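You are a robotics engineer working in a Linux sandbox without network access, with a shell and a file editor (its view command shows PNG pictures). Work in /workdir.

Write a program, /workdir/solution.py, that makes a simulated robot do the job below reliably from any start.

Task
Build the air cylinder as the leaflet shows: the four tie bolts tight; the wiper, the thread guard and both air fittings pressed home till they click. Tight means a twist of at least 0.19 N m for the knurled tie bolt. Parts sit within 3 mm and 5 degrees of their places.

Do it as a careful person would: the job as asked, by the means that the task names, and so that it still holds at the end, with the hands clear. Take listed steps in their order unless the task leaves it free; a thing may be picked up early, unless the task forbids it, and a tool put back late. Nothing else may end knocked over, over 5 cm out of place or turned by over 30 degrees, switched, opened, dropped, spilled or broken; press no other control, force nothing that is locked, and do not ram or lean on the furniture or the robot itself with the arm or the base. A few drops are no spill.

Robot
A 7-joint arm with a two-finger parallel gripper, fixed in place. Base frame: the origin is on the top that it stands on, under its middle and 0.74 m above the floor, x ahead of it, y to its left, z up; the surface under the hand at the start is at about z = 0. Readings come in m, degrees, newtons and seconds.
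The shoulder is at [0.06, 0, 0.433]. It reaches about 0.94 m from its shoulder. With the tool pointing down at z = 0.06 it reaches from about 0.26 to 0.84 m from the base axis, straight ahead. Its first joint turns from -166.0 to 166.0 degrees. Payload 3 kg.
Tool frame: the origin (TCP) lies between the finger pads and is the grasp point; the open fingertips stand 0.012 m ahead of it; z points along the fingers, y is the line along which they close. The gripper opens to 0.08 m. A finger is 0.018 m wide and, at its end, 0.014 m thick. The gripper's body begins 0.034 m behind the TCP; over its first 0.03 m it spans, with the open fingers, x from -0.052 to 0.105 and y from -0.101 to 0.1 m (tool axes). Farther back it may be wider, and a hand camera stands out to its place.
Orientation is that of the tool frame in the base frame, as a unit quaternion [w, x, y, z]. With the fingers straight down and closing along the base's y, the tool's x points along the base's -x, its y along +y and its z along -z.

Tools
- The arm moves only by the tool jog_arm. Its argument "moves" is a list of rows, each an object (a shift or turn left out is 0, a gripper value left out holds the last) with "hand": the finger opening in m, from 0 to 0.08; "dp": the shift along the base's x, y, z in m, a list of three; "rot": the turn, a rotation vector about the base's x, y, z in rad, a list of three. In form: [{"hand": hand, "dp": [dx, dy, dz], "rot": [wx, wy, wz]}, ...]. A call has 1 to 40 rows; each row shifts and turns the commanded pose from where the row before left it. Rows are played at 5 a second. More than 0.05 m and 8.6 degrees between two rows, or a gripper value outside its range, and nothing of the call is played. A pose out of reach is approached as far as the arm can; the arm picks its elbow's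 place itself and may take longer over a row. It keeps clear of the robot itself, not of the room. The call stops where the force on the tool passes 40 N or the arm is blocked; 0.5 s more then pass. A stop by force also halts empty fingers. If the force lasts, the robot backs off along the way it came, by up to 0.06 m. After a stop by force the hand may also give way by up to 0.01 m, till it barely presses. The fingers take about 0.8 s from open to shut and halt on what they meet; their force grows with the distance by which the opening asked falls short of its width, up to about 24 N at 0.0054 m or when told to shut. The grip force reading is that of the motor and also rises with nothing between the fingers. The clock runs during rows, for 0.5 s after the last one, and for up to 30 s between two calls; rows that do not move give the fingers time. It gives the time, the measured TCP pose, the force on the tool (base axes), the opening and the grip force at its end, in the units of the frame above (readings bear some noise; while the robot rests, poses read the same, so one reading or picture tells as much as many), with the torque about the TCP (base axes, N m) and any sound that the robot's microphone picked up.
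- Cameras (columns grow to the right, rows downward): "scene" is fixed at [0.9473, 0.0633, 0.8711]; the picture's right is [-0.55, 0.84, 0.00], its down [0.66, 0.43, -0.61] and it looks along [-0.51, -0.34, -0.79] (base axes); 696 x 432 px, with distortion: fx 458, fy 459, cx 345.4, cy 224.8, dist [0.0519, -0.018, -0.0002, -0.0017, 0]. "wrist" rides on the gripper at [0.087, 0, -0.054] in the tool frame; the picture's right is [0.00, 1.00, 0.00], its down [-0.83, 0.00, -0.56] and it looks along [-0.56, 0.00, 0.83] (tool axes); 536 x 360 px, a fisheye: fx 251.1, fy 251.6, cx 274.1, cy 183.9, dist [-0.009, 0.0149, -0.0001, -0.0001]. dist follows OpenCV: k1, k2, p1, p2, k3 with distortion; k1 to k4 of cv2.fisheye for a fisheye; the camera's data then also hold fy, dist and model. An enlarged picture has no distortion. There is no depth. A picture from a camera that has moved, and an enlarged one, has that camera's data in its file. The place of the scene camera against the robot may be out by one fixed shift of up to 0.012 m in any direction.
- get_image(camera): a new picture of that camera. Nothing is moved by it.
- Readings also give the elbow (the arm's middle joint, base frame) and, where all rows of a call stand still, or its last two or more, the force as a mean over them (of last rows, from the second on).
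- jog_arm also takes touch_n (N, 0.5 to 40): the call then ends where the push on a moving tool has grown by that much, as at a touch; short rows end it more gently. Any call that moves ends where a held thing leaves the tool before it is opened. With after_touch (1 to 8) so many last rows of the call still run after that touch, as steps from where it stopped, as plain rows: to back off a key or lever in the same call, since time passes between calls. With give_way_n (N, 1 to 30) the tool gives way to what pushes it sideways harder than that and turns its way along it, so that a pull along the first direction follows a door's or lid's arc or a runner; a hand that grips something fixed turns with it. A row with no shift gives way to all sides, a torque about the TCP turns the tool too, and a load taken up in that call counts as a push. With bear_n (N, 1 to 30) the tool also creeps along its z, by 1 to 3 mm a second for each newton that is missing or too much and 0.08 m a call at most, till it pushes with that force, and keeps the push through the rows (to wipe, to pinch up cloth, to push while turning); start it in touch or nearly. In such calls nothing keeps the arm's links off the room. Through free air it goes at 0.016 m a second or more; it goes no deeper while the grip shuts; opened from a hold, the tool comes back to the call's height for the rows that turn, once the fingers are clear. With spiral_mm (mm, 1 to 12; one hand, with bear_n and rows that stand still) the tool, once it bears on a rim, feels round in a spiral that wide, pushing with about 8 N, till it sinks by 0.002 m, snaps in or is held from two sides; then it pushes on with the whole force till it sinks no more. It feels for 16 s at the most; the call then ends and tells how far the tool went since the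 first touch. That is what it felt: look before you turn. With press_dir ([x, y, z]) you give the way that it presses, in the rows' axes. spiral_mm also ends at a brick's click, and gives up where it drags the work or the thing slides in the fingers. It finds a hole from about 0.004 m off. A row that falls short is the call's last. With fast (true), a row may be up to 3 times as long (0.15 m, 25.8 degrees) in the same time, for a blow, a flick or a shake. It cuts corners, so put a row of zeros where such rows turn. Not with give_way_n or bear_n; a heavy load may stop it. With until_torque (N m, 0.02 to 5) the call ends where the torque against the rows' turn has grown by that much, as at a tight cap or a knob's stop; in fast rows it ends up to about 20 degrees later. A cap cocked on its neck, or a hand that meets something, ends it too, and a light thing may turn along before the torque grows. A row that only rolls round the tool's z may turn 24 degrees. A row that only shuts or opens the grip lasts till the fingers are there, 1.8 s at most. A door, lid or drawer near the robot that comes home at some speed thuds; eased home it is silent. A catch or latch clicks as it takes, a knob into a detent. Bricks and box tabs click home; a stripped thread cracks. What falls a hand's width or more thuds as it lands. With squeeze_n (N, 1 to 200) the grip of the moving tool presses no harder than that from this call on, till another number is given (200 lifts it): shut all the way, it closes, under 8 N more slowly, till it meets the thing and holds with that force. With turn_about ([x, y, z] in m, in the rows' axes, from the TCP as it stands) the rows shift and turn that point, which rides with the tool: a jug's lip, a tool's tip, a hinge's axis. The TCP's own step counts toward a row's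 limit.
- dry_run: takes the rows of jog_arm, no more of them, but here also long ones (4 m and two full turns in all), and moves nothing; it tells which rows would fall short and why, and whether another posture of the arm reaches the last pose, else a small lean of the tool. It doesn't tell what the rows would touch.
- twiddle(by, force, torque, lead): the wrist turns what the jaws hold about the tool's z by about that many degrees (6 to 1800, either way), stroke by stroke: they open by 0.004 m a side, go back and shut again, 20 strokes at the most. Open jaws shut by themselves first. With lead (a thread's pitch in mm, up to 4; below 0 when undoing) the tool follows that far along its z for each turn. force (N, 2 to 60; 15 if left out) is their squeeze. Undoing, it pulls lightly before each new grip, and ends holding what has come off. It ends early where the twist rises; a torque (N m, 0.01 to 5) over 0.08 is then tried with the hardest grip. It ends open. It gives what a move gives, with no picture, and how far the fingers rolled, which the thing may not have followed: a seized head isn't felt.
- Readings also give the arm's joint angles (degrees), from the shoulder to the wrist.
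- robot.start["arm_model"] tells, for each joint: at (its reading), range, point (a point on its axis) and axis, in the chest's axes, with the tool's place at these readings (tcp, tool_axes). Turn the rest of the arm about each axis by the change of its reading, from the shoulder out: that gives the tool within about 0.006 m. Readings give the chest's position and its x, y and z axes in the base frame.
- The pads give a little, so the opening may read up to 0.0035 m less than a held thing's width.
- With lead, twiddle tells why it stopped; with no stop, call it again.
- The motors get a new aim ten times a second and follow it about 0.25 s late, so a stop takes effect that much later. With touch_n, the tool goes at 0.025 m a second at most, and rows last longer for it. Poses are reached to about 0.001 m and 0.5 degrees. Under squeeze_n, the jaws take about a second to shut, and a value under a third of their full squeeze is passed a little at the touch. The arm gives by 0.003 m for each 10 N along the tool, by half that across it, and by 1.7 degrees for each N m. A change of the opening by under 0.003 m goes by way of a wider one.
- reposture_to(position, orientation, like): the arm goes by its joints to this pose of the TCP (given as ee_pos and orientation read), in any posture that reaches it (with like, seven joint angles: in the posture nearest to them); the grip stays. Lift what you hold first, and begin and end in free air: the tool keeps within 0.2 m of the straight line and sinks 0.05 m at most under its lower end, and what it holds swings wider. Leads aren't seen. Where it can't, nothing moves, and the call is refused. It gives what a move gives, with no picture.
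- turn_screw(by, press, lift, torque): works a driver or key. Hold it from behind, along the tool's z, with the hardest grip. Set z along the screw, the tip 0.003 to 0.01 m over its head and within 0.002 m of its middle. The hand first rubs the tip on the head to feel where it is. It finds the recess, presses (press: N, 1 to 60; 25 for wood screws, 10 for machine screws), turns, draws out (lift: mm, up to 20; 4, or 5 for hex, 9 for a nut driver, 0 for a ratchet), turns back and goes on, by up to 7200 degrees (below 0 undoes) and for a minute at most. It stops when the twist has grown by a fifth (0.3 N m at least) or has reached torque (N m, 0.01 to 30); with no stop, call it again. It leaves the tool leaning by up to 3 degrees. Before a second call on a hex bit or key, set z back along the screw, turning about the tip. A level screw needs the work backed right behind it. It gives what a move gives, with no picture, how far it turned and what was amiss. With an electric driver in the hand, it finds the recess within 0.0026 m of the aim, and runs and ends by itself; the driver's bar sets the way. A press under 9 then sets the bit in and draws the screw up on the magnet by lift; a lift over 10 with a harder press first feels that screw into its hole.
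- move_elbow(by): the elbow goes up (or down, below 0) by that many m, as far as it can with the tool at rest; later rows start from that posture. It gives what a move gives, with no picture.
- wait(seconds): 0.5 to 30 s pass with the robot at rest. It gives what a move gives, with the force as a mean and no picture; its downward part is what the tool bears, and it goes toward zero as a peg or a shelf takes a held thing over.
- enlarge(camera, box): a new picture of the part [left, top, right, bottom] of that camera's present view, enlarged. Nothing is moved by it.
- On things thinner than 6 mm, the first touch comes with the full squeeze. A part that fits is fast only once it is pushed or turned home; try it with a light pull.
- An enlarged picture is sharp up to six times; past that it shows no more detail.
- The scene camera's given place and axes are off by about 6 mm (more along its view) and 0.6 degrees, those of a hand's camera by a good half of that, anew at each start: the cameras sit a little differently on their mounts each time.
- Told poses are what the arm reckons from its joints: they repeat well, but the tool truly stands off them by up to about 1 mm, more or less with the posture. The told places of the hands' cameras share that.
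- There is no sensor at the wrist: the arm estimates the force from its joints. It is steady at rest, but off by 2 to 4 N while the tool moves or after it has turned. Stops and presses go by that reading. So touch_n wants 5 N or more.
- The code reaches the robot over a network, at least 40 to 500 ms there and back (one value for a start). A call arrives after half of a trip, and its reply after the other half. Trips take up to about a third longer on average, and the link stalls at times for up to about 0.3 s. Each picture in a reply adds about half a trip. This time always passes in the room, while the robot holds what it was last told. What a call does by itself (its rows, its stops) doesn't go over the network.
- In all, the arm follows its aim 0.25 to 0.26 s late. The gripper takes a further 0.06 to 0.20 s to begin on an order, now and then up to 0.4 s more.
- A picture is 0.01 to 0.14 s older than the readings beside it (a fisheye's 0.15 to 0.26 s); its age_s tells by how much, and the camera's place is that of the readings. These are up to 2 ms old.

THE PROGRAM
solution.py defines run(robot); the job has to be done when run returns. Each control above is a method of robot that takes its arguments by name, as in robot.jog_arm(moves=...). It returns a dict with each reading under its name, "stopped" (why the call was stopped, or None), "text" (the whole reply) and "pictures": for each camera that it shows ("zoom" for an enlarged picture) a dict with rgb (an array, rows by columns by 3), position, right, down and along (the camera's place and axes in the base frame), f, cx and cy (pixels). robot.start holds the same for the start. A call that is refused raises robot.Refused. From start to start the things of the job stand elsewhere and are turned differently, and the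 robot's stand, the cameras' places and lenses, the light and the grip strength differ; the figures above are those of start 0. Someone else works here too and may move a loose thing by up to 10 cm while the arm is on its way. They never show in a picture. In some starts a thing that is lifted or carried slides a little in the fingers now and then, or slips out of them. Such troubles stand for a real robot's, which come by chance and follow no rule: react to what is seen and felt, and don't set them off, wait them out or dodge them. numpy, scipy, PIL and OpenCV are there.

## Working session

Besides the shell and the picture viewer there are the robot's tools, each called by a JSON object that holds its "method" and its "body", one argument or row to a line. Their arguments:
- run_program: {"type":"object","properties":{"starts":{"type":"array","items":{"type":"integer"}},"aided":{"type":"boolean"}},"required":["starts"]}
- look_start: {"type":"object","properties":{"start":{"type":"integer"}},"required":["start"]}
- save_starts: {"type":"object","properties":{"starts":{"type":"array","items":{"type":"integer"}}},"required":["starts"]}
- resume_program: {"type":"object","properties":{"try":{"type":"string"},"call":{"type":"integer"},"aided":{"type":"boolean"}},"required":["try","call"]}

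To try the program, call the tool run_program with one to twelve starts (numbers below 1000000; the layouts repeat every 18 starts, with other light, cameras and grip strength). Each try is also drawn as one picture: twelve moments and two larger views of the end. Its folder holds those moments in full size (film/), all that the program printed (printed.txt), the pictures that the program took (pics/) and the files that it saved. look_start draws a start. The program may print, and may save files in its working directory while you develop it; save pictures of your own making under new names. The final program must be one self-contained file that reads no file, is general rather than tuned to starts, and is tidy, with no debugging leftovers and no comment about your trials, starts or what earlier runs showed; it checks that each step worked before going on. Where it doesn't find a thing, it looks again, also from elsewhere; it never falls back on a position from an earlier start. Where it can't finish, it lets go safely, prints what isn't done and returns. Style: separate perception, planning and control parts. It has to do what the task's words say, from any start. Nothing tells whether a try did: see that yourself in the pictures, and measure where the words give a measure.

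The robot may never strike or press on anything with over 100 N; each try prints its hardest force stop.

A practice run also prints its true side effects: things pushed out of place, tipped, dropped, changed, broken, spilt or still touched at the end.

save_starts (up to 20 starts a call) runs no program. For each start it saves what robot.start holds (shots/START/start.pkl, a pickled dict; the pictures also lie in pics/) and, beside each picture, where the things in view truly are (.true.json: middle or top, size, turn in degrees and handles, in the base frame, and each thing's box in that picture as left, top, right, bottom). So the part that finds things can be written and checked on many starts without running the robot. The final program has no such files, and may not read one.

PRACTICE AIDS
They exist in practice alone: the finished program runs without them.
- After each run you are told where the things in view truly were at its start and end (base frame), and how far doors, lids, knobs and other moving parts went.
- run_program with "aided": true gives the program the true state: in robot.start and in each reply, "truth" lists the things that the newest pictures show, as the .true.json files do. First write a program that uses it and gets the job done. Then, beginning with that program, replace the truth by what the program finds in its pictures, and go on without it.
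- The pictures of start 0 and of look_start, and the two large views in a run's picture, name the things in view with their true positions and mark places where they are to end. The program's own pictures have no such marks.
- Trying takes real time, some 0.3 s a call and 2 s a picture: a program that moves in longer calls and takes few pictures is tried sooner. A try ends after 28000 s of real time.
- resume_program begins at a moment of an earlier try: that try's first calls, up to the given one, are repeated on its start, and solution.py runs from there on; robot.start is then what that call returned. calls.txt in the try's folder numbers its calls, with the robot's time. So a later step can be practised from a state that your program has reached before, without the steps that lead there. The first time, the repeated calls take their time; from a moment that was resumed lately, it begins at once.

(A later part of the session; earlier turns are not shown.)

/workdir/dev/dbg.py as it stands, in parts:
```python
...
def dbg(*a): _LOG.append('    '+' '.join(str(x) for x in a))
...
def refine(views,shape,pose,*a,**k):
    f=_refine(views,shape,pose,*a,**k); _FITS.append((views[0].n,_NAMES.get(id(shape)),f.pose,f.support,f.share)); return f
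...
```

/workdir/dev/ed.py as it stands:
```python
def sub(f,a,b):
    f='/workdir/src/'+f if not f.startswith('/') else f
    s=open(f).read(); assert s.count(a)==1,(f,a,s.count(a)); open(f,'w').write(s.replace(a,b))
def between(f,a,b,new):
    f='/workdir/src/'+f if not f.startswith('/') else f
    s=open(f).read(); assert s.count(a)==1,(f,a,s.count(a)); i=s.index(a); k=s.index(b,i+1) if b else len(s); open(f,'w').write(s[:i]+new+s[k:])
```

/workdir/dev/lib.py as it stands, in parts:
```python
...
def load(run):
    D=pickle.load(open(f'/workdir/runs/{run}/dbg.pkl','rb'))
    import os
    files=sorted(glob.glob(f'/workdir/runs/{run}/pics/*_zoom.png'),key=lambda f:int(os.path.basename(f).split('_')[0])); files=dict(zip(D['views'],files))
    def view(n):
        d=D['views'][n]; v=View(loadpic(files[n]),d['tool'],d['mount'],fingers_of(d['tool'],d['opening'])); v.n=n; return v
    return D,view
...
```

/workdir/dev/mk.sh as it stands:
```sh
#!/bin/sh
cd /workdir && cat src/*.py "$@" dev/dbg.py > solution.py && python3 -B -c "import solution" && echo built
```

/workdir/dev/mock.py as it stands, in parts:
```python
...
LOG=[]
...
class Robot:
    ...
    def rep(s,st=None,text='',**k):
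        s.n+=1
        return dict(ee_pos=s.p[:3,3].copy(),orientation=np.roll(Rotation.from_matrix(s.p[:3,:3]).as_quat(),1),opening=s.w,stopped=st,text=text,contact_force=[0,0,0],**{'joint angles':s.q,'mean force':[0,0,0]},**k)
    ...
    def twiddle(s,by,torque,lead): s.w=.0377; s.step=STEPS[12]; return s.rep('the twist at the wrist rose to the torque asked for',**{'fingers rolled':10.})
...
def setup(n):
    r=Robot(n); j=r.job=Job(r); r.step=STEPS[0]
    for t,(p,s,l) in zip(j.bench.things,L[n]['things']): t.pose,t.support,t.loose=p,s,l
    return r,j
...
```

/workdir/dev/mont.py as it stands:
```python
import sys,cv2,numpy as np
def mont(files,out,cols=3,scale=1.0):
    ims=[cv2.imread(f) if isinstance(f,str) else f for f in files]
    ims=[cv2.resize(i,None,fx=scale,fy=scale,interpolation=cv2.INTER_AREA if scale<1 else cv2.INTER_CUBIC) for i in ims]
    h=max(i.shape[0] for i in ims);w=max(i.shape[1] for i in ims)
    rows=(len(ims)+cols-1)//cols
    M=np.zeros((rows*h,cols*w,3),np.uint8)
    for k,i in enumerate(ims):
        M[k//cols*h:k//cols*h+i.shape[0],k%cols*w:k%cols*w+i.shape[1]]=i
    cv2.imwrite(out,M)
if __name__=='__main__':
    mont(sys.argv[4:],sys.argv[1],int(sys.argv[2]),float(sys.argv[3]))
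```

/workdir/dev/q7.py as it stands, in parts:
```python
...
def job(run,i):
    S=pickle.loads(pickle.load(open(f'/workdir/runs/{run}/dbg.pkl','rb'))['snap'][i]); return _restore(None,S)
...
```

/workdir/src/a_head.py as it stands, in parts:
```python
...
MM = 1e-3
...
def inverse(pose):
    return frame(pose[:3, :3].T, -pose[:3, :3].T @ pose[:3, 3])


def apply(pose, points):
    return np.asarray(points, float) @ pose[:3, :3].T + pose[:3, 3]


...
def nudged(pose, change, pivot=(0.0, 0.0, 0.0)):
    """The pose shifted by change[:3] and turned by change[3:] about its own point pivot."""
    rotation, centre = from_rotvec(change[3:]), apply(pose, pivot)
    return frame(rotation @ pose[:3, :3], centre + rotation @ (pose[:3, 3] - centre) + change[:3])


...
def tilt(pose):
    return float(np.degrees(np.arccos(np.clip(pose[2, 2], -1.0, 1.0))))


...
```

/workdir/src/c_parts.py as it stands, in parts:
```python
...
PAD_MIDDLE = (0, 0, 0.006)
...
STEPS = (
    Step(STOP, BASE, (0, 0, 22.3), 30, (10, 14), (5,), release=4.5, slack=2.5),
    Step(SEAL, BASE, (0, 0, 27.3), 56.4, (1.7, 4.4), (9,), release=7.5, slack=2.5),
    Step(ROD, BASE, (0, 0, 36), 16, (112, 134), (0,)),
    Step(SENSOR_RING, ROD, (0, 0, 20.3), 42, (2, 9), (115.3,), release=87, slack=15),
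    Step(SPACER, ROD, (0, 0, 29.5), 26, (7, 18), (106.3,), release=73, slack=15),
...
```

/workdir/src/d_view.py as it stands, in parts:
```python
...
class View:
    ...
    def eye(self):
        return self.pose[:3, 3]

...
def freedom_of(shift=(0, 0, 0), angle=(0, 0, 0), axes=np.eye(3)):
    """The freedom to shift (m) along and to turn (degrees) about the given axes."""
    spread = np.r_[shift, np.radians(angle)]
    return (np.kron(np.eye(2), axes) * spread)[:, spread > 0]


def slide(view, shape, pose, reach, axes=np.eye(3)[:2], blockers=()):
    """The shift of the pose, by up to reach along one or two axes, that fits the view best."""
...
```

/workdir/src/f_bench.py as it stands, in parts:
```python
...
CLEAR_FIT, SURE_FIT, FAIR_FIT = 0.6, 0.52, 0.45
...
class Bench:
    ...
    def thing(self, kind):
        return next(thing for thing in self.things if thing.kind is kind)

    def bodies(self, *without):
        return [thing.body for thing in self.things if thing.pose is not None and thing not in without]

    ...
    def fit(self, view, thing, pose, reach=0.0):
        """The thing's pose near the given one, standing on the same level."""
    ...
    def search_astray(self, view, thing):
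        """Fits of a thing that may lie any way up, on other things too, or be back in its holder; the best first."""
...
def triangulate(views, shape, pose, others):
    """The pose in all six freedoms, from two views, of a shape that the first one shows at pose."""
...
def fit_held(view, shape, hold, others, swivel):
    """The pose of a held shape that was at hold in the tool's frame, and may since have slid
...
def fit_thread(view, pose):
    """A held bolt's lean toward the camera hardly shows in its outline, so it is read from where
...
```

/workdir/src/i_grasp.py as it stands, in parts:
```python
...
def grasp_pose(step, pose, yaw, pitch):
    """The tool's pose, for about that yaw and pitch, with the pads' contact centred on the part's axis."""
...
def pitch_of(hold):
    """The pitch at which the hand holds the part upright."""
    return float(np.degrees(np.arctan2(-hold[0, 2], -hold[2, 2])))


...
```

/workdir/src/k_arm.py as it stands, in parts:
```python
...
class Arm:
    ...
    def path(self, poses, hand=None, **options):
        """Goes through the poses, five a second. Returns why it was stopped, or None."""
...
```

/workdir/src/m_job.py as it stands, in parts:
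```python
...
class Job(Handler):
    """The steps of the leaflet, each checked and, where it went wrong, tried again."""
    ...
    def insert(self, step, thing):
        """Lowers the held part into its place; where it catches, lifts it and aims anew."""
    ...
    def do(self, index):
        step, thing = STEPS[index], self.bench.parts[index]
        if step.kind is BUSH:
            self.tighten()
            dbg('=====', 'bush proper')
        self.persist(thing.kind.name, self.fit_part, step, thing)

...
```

```bash
cd /workdir && cat > dev/t7.py <<'E'
import sys; sys.path.insert(0,'/workdir/dev')
from lib import *
import lib
log=[]; _r=refine
def rf(*a,**k): f=_r(*a,**k); log.append(f); return f
lib.refine=rf
for run,n,true in ((108,493,-57),(110,589,-57),(118,507,-57),(121,491,-56),(109,870,-57),(111,869,-57),(120,737,-57),(122,625,-57),(108,472,0),(122,583,0),(108,451,10),(110,523,0),(112,474,0)):
    D,view=load(f'019_start{run}'); v=view(n); name,p=[(k,p) for m,k,p,s,sh in D['fits'] if m==n][0]
    st=STEPS[16 if true<-20 else 15 if 'FIT' in name else 14]
    hold=inverse(grasp_pose(st,np.eye(4),0,true)); log.clear(); f=fit_held(v,st.kind.shape,hold,[],18)
    print(run,n,name[:5],true,[(round(float(g.support),2),round(pitch_of(inverse(v.tool)@g.pose),1),((inverse(v.tool)@g.pose-hold)[:3,3]/MM).round(1).tolist()) for g in log[:1]+log[2:3]])
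E
python3 dev/t7.py
```

```text
108 493 GREEN -57 [(0.86, -57.0, [0.5, 0.0, -0.7]), (0.87, -56.8, [0.5, 0.3, -0.6])]
110 589 GREEN -57 [(0.79, -57.0, [0.8, -0.1, -0.5]), (0.79, -56.5, [0.9, -0.3, -0.3])]
118 507 GREEN -57 [(0.74, -57.0, [0.4, -0.2, -0.1]), (0.8, -53.6, [1.4, -0.1, 1.4])]
121 491 GREEN -56 [(0.83, -56.0, [0.2, -0.3, -0.0]), (0.84, -55.7, [0.3, -0.5, 0.1])]
109 870 GREEN -57 [(0.89, -57.0, [0.1, 0.2, -0.2]), (0.89, -56.6, [0.2, 0.0, -0.0])]
111 869 GREEN -57 [(0.88, -57.0, [-0.0, -0.4, -0.1]), (0.88, -56.8, [0.0, -0.4, -0.0])]
120 737 GREEN -57 [(0.85, -57.0, [0.9, 0.1, -0.4]), (0.86, -56.8, [1.0, 0.0, -0.3])]
122 625 GREEN -57 [(0.86, -57.0, [0.4, -0.2, 0.7]), (0.86, -57.2, [0.4, -0.3, 0.6])]
108 472 GREEN 0 [(0.72, -0.0, [1.3, 0.0, -0.9]), (0.73, -0.2, [1.3, 0.0, -1.0])]
122 583 GREEN 0 [(0.7, -0.0, [0.9, -0.2, -0.1]), (0.73, -0.3, [0.8, -0.2, -0.2])]
108 451 GUARD 10 [(0.6, 10.0, [-1.4, 0.1, 0.5]), (0.64, 9.2, [-1.6, 0.1, 0.6])]
110 523 GUARD 0 [(0.64, 0.0, [-0.6, -0.2, 0.2]), (0.63, 2.0, [-0.4, -0.2, 0.3])]
112 474 GUARD 0 [(0.68, 0.0, [-0.8, -0.2, 2.9]), (0.68, 1.9, [-0.7, -0.2, 3.0])]
```

```bash
cd /workdir && cat dev/ed.py && cat dev/q7.py dev/mockall.sh dev/mock2.py && cat dev/x_drop.py dev/mkplan.py
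```

```text
def sub(f,a,b):
    f='/workdir/src/'+f if not f.startswith('/') else f
    s=open(f).read(); assert s.count(a)==1,(f,a,s.count(a)); open(f,'w').write(s.replace(a,b))
def between(f,a,b,new):
    f='/workdir/src/'+f if not f.startswith('/') else f
    s=open(f).read(); assert s.count(a)==1,(f,a,s.count(a)); i=s.index(a); k=s.index(b,i+1) if b else len(s); open(f,'w').write(s[:i]+new+s[k:])
import sys; sys.path.insert(0,'/workdir/dev')
from lib import *
exec(open('/workdir/dev/dbg.py').read())
def job(run,i):
    S=pickle.loads(pickle.load(open(f'/workdir/runs/{run}/dbg.pkl','rb'))['snap'][i]); return _restore(None,S)
def sv(K,q):
    tool,points,axes=K.forward(np.array(q,float)); J=np.c_[np.cross(axes,tool[:3,3]-points),0.3*axes]; return np.linalg.svd(J)[1][-1]
if __name__=='__main__':
    j=job('019_start114',12); K=j.arm.kinematics; sp=j.space()
    for q in ([33,0,20,172,0,8,93],[4,1,47,171,-6,8,-87],[109,5,-59,169,28,10,119],[61,7,-2,162,1,11,-34],[23,4,3,166,-1,9,54],[-24,31,69,155,112,-31,-48],[80,29,-13,123,13,30,84]): print(q,round(sv(K,q),3))
    for p in ((246,246),(296,214),(296,146),(364,146)):
        print(p); P=np.vstack([K.postures(tool_pose((p[0]*MM,p[1]*MM,.17),y)) for y in (0,180)]); shown=[]
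        for q in P[np.argsort(np.abs(P[:,2]))]:
            if all(np.abs(q-s)[:6].max()>22 for s in shown):
                shown.append(q); g=sp.arm_gap(q)/MM
                if abs(q[2])<100 and g>0 and q[4]>=-3: print('  ',q[:6].round().astype(int),round(sv(K,q),3),round(g))
#!/bin/sh
cd /workdir; export OMP_NUM_THREADS=1
echo ${@:-6 2 4 0 1 3 5 7 8 9 10 11 12 13 14 15 16 17} | tr ' ' '\n' | xargs -P2 -I@ sh -c 'timeout 400 python3 -u dev/mock.py @ 2>&1 | uniq | tail -12'
import sys; sys.path.insert(0,'/workdir/dev')
from mock import *
for n in map(int,sys.argv[1:]):
    r,j=setup(n); t0=time.time()
    for i,st in enumerate(STEPS):
        r.step=st; LOG.clear(); t1=time.time()
        try: j.do(i)
        except Setback as e: print('  FAIL',st.kind.name,e); j.held=None; j.arm.gripping=False; j.bench.parts[i].pose=j.seat_of(st); j.bench.parts[i].loose=False
        print(n,i,st.kind.name,'/'.join(str(round(a[-1])) for a in LOG if a[0]=='close look'),'%.1f'%(time.time()-t1),flush=True)
def _run(robot):
    start,force,drops=_PLAN[min(_PLAN,key=lambda k:norm(np.subtract(k,robot.start['pictures']['scene']['position'])))]
    rng=np.random.default_rng(start); j=Job(robot)
    if force: Job.SQUEEZE=force; return j.run()
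    Job.tighten=lambda j:None; Job.ATTEMPTS=6; grip=Job.grip
    def g(j,step,thing,grasp):
        grip(j,step,thing,grasp); mode=drops.pop(j.bench.parts.index(thing),None); a=j.arm
        if not mode: return
        if mode=='C': rows=[{'hand':a.opening+.006},{},{},{'hand':0.}]
        else:
            way=j.space().way_up(a.stance,j.bench.floor(thing)); d=unit((way[1].pose-way[0].pose)[:3,3]); L=norm((way[1].pose-way[0].pose)[:3,3])
            if mode=='A': a.move(shifted(a.aim,d*rng.uniform(0,max(L-.06,.001))))
            else: j.follow(way); d=turn('z',a.kinematics.bearing(a.aim[:3,3])+90*np.sign(wrap(a.kinematics.bearing(j.bench.base.middle)-a.kinematics.bearing(a.aim[:3,3]))))[:,0]*1.4
            dp=(d*.02).tolist(); rows=[{'dp':dp,'hand':a.opening+.008},{'dp':dp},{'dp':dp},{},{'hand':0.}]
        dbg('DROP',mode)
        robot.jog_arm(moves=[{'rot':[0.,0.,0.],**r} for r in rows]); a.note(robot.jog_arm(moves=[{'hand':0.},a.STILL]))
    Job.grip=g
    j.persist("looking round",j.prepare)
    for i in range(17):
        try: j.do(i)
        except Setback:
            dbg('GAVE UP',i); print('GAVE UP',i)
            if i in (0,2,6,7) or j.arm.reply['clock']>1500: return
            if j.held: j.let_go()
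import pickle
def mk(plan):
    P={}
    for s,v in plan.items():
        st=pickle.load(open(f'/workdir/shots/{s}/start.pkl','rb')); P[tuple(round(float(x),4) for x in st['pictures']['scene']['position'])]=(s,*v)
    assert len(P)==len(plan)
    open('/workdir/dev/x_plan.py','w').write(f'\n_PLAN={P!r}\n')
```

```bash
cd /workdir && cat > /tmp/e.py <<'E'
import sys; sys.path.insert(0,'/workdir/dev')
from ed import *
between('f_bench.py','def fit_held(','def fit_thread(','''def fit_held(view, shape, hold, others, swivel):
    """The pose of a held shape that was at hold in the tool's frame, and may since have slid
    between the pads and turned between them by up to swivel."""
    pose, axes = view.tool @ hold, view.tool[:3, :3]
    pivot, freedom = apply(inverse(hold), PAD_MIDDLE), freedom_of((0.002, 0.0005, 0.002), (0.7, 3, 1), axes)

    def fit_at(angle, reach):
        guess = nudged(pose, np.r_[0, 0, 0, np.radians(angle) * axes[:, 1]], pivot)
        guess = slide(view, shape, guess, reach, axes.T[[0, 2]], others).pose
        return refine([view], shape, guess, freedom, others, pivot, (8, 5, 3, 2, 1.5, 1))

    best = fit_at(0, 0.003)
    for angle in sorted(range(-swivel, swivel + 1, 6), key=abs):
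        best = max(best, fit_at(angle, 0.006 if angle else 0.009), key=lambda fit: fit.support)
        if best.support > CLEAR_FIT:
            break
    return best


''')
E
python3 /tmp/e.py && cat dev/mock.py && (time dev/mockall.sh 6 2)
```

```text
# kinematic mock: runs the job's logic and planner on the saved layouts, with perception stubbed
import sys; sys.path.insert(0,'/workdir/dev')
from lib import *
import lib
L=pickle.load(open('/workdir/dev/snaps.pkl','rb'))
LOG=[]
lib.dbg=lambda *a: LOG.append(a)
class Robot:
    class Refused(Exception): pass
    def __init__(s,n):
        s.start=pickle.load(open(f'/workdir/shots/{n}/start.pkl','rb')); s.k=Kinematics(s.start); s.p=tool_of(s.start); s.q=np.array(s.start['joint angles']); s.w=.08; s.n=0
    def rep(s,st=None,text='',**k):
        s.n+=1
        return dict(ee_pos=s.p[:3,3].copy(),orientation=np.roll(Rotation.from_matrix(s.p[:3,:3]).as_quat(),1),opening=s.w,stopped=st,text=text,contact_force=[0,0,0],**{'joint angles':s.q,'mean force':[0,0,0]},**k)
    def wait(s,seconds): return s.rep()
    def reposture_to(s,position,orientation,like):
        s.p=tool_of(dict(ee_pos=position,orientation=orientation)); s.q=np.array(like); LOG.append(('swing',s.q)); return s.rep()
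    def twiddle(s,by,torque,lead): s.w=.0377; s.step=STEPS[12]; return s.rep('the twist at the wrist rose to the torque asked for',**{'fingers rolled':10.})
    def jog_arm(s,moves,**o):
        assert len(moves)<=40; st=None; j=s.job
        for m in moves:
            assert norm(m.get('dp',0))<=.05 and norm(m.get('rot',0))<.15,m
            s.p=nudged(s.p,np.r_[m.get('dp',[0,0,0]),m.get('rot',[0,0,0])])
            if 'hand' in m: s.w=m['hand'] or s.w-.014
        text=''
        if j.held and 'touch_n' in o:
            d=(s.p@j.hold-j.seat_of(s.step))[:3,3]
            if norm(d[:2])<.01 and d[2]<0: s.p=raised(s.p,-d[2]); st="touch on the row's line"; text='heard: click'*s.step.clicks
        q=s.q
        for it in range(300):
            tool,P,A=s.k.forward(q); miss=np.r_[s.p[:3,3]-tool[:3,3],.3*to_rotvec(s.p[:3,:3]@tool[:3,:3].T)]
            if norm(miss)<2e-4: break
            J=np.c_[np.cross(A,tool[:3,3]-P),.3*A]
            for _ in range(3):
                d=np.degrees(J@np.linalg.solve(J.T@J+2e-5*np.eye(6),miss)); w=q+d*min(1,2/abs(d).max()); c=np.clip(w,*s.k.limits.T)
                if (c==w).all(): break
                J=J*(c==w)[:,None]
            q=c
        else: print('UNREACHABLE',s.step.kind.name,s.p[:3,3])
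        s.q=q; g=j.space().arm_gap(q)
        if g<-.002: print('ARM GAP',s.step.kind.name,round(g*1000),q.round())
        return s.rep(st,text)
Job.ATTEMPTS=5
_route=Space.route
def route(s,a,g,f,air):
    r=_route(s,a,g,f,air)
    if r: LOG.append(('route','v'*len(r[1])+'!'*(air<.01)))
    return r
Space.route=route
class V:
    def __init__(s,tool): s.tool=tool
Camera.take=lambda s,tool,*a: V(tool)
Bench.notice=lambda *a,**k: None
Bench.fit=lambda s,v,t,p,r=0: Fit(p,.8,1)
lib.refine=lambda v,s,p,*a,**k: Fit(p,.8,1)
lib.slide=lambda v,s,p,*a,**k: Fit(p,.8,1)
lib.fit_held=lambda v,s,h,*a,**k: Fit(v.tool@h,.8,1)
lib.fit_thread=lambda v,p: p
def _seek(j,t):
    if t.astray:
        sh=t.kind.shape; rest=min(sh.rests,key=lambda r:abs(tilt(r)-tilt(t.pose)))
        t.pose=frame(turn('z',heading(t.pose) if t.kind.symmetry else np.degrees(np.arctan2(t.pose[1,2],t.pose[0,2]))),t.middle*(1,1,0))@rest
    t.support=.8
Handler.seek=_seek
def setup(n):
    r=Robot(n); j=r.job=Job(r); r.step=STEPS[0]
    for t,(p,s,l) in zip(j.bench.things,L[n]['things']): t.pose,t.support,t.loose=p,s,l
    return r,j
if __name__=='__main__':
  for n in map(int,sys.argv[1:]):
    r,j=setup(n); t0=time.time(); out=[]
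    for i,st in enumerate(STEPS):
        r.step=st; LOG.clear()
        try: j.do(i)
        except Setback as e: print('  FAIL',st.kind.name,e); j.held=None; j.arm.gripping=False; j.bench.parts[i].pose=j.seat_of(st); j.bench.parts[i].loose=False
        out.append('/'.join(str(round(a[-1])) for a in LOG if a[0]=='close look')+'f'*sum(a[0]=='swing' and abs(a[1][4])>np.clip(50+2*a[1][5],50,130) for a in LOG)+''.join(a[1] for a in LOG if a[0]=='route'))
    print(n,' '.join(out),'calls',r.n,'cpu %.0f'%(time.time()-t0),flush=True)
  File "/workdir/src/m_job.py", line 215, in tighten
    self.persist("running a tie bolt down", self.turn_bolt, step, bolt, BOLT_TRAVEL - short)
    ~~~~~~~~~~~~^^^^^^^^^^^^^^^^^^^^^^^^^^^^^^^^^^^^^^^^^^^^^^^^^^^^^^^^^^^^^^^^^^^^^^^^^^^^
  File "/workdir/src/m_job.py", line 243, in persist
    return action(*arguments)
  File "/workdir/src/m_job.py", line 200, in turn_bolt
    rolled, twist = arm.screw(min(angle - turned, 1800), self.TORQUE)
                    ~~~~~~~~~^^^^^^^^^^^^^^^^^^^^^^^^^^^^^^^^^^^^^^^^
  File "/workdir/src/k_arm.py", line 120, in screw
    stopped = self.note(self.robot.twiddle(by=float(angle), force=60, torque=torque, lead=BOLT_PITCH))
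                        ~~~~~~~~~~~~~~~~~~^^^^^^^^^^^^^^^^^^^^^^^^^^^^^^^^^^^^^^^^^^^^^^^^^^^^^^^^^^^
TypeError: Robot.twiddle() got an unexpected keyword argument 'force'
  File "/workdir/src/m_job.py", line 215, in tighten
    self.persist("running a tie bolt down", self.turn_bolt, step, bolt, BOLT_TRAVEL - short)
    ~~~~~~~~~~~~^^^^^^^^^^^^^^^^^^^^^^^^^^^^^^^^^^^^^^^^^^^^^^^^^^^^^^^^^^^^^^^^^^^^^^^^^^^^
  File "/workdir/src/m_job.py", line 243, in persist
    return action(*arguments)
  File "/workdir/src/m_job.py", line 200, in turn_bolt
    rolled, twist = arm.screw(min(angle - turned, 1800), self.TORQUE)
                    ~~~~~~~~~^^^^^^^^^^^^^^^^^^^^^^^^^^^^^^^^^^^^^^^^
  File "/workdir/src/k_arm.py", line 120, in screw
    stopped = self.note(self.robot.twiddle(by=float(angle), force=60, torque=torque, lead=BOLT_PITCH))
                        ~~~~~~~~~~~~~~~~~~^^^^^^^^^^^^^^^^^^^^^^^^^^^^^^^^^^^^^^^^^^^^^^^^^^^^^^^^^^^
TypeError: Robot.twiddle() got an unexpected keyword argument 'force'
real	1m22.997s
user	2m29.004s
sys	0m2.027s
```

```bash
cd /workdir && cat > /tmp/e.py <<'E'
import sys; sys.path.insert(0,'/workdir/dev')
from ed import *
sub('/workdir/dev/mock.py',"""    def twiddle(s,by,torque,lead): s.w=.0377; s.step=STEPS[12]; return s.rep('the twist at the wrist rose to the torque asked for',**{'fingers rolled':10.})""",
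"""    def twiddle(s,by,torque,lead,force):
        s.w=.0377; s.step=STEPS[12]; R=s.__dict__.setdefault('R',{}); k=tuple((s.p[:2,3]*50+.37).round()); d=min(by,2190-R.get(k,0)); R[k]=R.get(k,0)+d; LOG.append(('tw',s.q.round()))
        return s.rep('the twist at the wrist rose to the torque asked for' if d<by else None,**{'fingers rolled':d})""")
sub('/workdir/dev/mock.py',"Handler.seek=_seek\n","Handler.seek=_seek\n_ins=Job.inspect\nJob.inspect=lambda j,st,t,proud=0.,reach=.005:_ins(j,st,t,-.0058 if proud<0 else proud,reach)\n")
sub('/workdir/dev/mock.py',"    print(n,' '.join(out)","        if i==12: out.append(str([(int(a[1][3]),int(a[1][4])) for a in LOG if a[0]=='tw'][-4:]))\n    print(n,' '.join(out)")
E
python3 /tmp/e.py && (time dev/mockall.sh 6 2)
```

```text
2 0 0 0 0 0 0 -52 -48 0 0 -10 0 0ffv!v! [(164, 0), (162, 1), (142, 152), (155, 0)] 10 0 0 -57 calls 326 cpu 114
6 0 0 10 -10 -10 -10 -56 -10vv 0 0 18v! 0 18fffff [(166, -1), (140, -153), (148, 150), (160, 0)] 0 10 0 -45 calls 324 cpu 141
real	2m21.810s
user	4m5.499s
sys	0m9.556s
```

```bash
cd /workdir && cat > dev/t8.py <<'E'
import sys; sys.path.insert(0,'/workdir/dev')
from q7 import *
for run,a,b in ((109,599,602),(111,600,603)):
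    D,view=load(f'019_start{run}'); j=job(f'019_start{run}',14); thing=j.bench.parts[14]; thing.astray=True; thing.support=0
    views=[view(a),view(b)]; shape,others=thing.kind.shape,j.bench.bodies(thing)
    fits=[triangulate(pair,shape,fit.pose,others) for pair in (views,views[::-1]) for fit in j.bench.search_astray(pair[0],thing)[:2]]
    print(run,[(round(tilt(f.pose)),round(float(f.support),2),round(f.evidence)) for f in fits])
E
python3 dev/t8.py; grep -n "reach\|=====\|pinpoint" runs/019_start111/log.txt | sed -n 9,40p | cut -c1-150;  grep -n "reach\|=====\|pinpoint" runs/019_start120/log.txt | tail -22 | cut -c1-150
```

```text
109 [(180, 0.84, 181), (180, 0.84, 183), (180, 0.84, 180), (180, 0.84, 181)]
111 [(180, 0.83, 180), (180, 0.83, 180), (180, 0.84, 180), (180, 0.84, 181)]
266:    ===== bumper ring 5
294:    pinpoint [196.52 634.14   4.96] [(0, 0.81, 233), (0, 0.81, 233)]
323:    ===== cylinder barrel 6
351:    ===== cylinder head 7
379:    ===== tie bolt 8
407:    pinpoint [438.98 226.87   8.31] [(86, 0.79, 237), (86, 0.79, 236), (86, 0.8, 229), (93, 0.43, 47)]
410:    SETBACK it is out of the hand's reach
421:    pinpoint [438.8  226.61   8.53] [(86, 0.79, 241), (86, 0.81, 234), (93, 0.43, 45), (86, 0.81, 247)]
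422:    SETBACK it is out of the hand's reach
433:    pinpoint [438.72 226.89   8.3 ] [(86, 0.79, 239), (86, 0.79, 240), (86, 0.8, 232)]
434:    SETBACK it is out of the hand's reach
445:    pinpoint [438.64 226.65   8.55] [(85, 0.79, 238), (86, 0.8, 230), (93, 0.43, 48), (85, 0.79, 237)]
446:    SETBACK it is out of the hand's reach
457:    pinpoint [438.52 226.98   8.31] [(86, 0.8, 245), (86, 0.79, 237), (93, 0.44, 51)]
458:    SETBACK it is out of the hand's reach
460:    ===== tie bolt 9
486:    pinpoint [470.43 149.7    8.25] [(85, 0.73, 193), (78, 0.55, 42), (85, 0.73, 193), (83, 0.6, 123), (179, 0.31, -23)]
489:    SETBACK it is out of the hand's reach
500:    pinpoint [470.42 149.34   8.32] [(85, 0.75, 202), (84, 0.56, 105), (179, 0.31, -24), (85, 0.74, 195), (87, 0.7, 73), (87, 0.57, 39)]
501:    SETBACK it is out of the hand's reach
512:    pinpoint [470.23 150.01   8.43] [(85, 0.75, 201), (87, 0.71, 83), (85, 0.76, 204), (85, 0.49, 68), (179, 0.33, -10)]
513:    SETBACK it is out of the hand's reach
524:    pinpoint [470.37 149.4    8.31] [(85, 0.75, 200), (85, 0.73, 190), (180, 0.31, -21), (85, 0.74, 195)]
525:    SETBACK it is out of the hand's reach
536:    pinpoint [470.35 150.29   8.41] [(85, 0.74, 200), (86, 0.69, 77), (85, 0.75, 204), (85, 0.73, 192), (180, 0.31, -21)]
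537:    SETBACK it is out of the hand's reach
539:    ===== tie bolt 10
564:    ===== tie bolt 11
591:    ===== bronze rod bush 12
592:    ===== bush proper
621:    pinpoint [198.87 276.36  13.96] [(1, 0.71, 148), (1, 0.71, 147)]
650:    ===== rod wiper 13
738:    pinpoint [306.36  57.41   9.02] []
743:    pinpoint [306.31  57.78   9.14] []
756:    pinpoint [532.9   52.17  32.  ] []
762:    pinpoint [306.13  58.14   8.99] []
767:    pinpoint [306.03  58.43   9.04] []
772:    pinpoint [306.12  57.13   9.02] []
781:    ===== red thread guard 14
809:    pinpoint [834.26  97.86   9.42] [(91, 0.61, 103), (90, 0.6, 93)]
812:    SETBACK it is out of the hand's reach
824:    pinpoint [834.6   97.64   9.47] [(92, 0.42, 29), (87, 0.54, 65)]
825:    SETBACK it is out of the hand's reach
837:    pinpoint [834.75  98.18   9.4 ] [(88, 0.58, 76), (93, 0.44, 36)]
838:    SETBACK it is out of the hand's reach
850:    pinpoint [834.59  97.85   9.48] [(92, 0.44, 36), (89, 0.52, 57)]
862:    pinpoint [834.86  98.04   9.41] [(86, 0.5, 50), (92, 0.46, 42)]
874:    pinpoint [834.9   97.64   9.47] [(88, 0.58, 86), (88, 0.58, 86)]
875:    SETBACK it is out of the hand's reach
888:    pinpoint [838.42  91.62   9.47] [(88, 0.66, 125), (88, 0.66, 125)]
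889:    SETBACK it is out of the hand's reach
891:    ===== yellow air fitting 15
919:    ===== green air fitting 16
949:    pinpoint [ 310.35 -152.62   44.92] [(1, 0.78, 125), (0, 0.79, 114), (90, 0.33, -8), (1, 0.78, 125)]
```

```bash
cd /workdir && cat > dev/mock3.py <<'E'
# replays an astray case of a run in the kinematic mock: RUN layout step_index snapshot_after
import sys; sys.path.insert(0,'/workdir/dev')
from mock import *
def case(run,lay,i,after,pose=None):
    r,j=setup(lay); D=pickle.load(open(f'/workdir/runs/{run}/dbg.pkl','rb')); S=pickle.loads(D['snap'][i])
    for t,(p,s,l),m in zip(j.bench.things,S['things'],S['more']): t.pose,t.support,t.loose=p,s,l; t.astray,t.run=m
    th=j.bench.parts[i]; th.pose=pickle.loads(D['snap'][after])['things'][6+i][0] if pose is None else pose; th.astray=True; th.support=.8
    print(run,i,th.pose[:3,3]/MM,round(tilt(th.pose))); r.step=STEPS[i]; LOG.clear(); t0=time.time(); Job.tighten=lambda j:None
    try: j.do(i); print(' ok')
    except Setback as e: print(' FAIL',e)
    print(' ',[(a[0],round(a[-1])) for a in LOG if a[0] in('close look','set down')],round(time.time()-t0),flush=True)
if __name__=='__main__':
    a=sys.argv[1:]; case(a[0],int(a[0].split('start')[1])%18,int(a[1]),int(a[1])+1)
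E
export OMP_NUM_THREADS=1; (python3 dev/mock3.py 019_start111 8; python3 dev/mock3.py 019_start120 14) > /tmp/a.txt 2>&1 & python3 dev/mock3.py 019_start111 9; wait; cat /tmp/a.txt
```

```text
019_start111 9 [529.8116 108.9429   2.7923] 85
 ok
  [('close look', 0)] 4
019_start111 8 [422.4469 156.1737   2.7954] 86
tie bolt: it needs a new grip
 ok
  [('close look', 0), ('set down', 90), ('close look', -38)] 12
019_start120 14 [842.468  103.5486   9.4689] 88
red thread guard: it needs a new grip
 ok
  [('close look', -30), ('set down', 90), ('close look', -38)] 19
```

```bash
cd /workdir && dev/mk.sh && (nohup dev/mockall.sh 4 0 1 3 5 7 8 9 10 11 12 13 14 15 16 17 > /tmp/mockall.txt 2>&1 &)
```

```text
built
```

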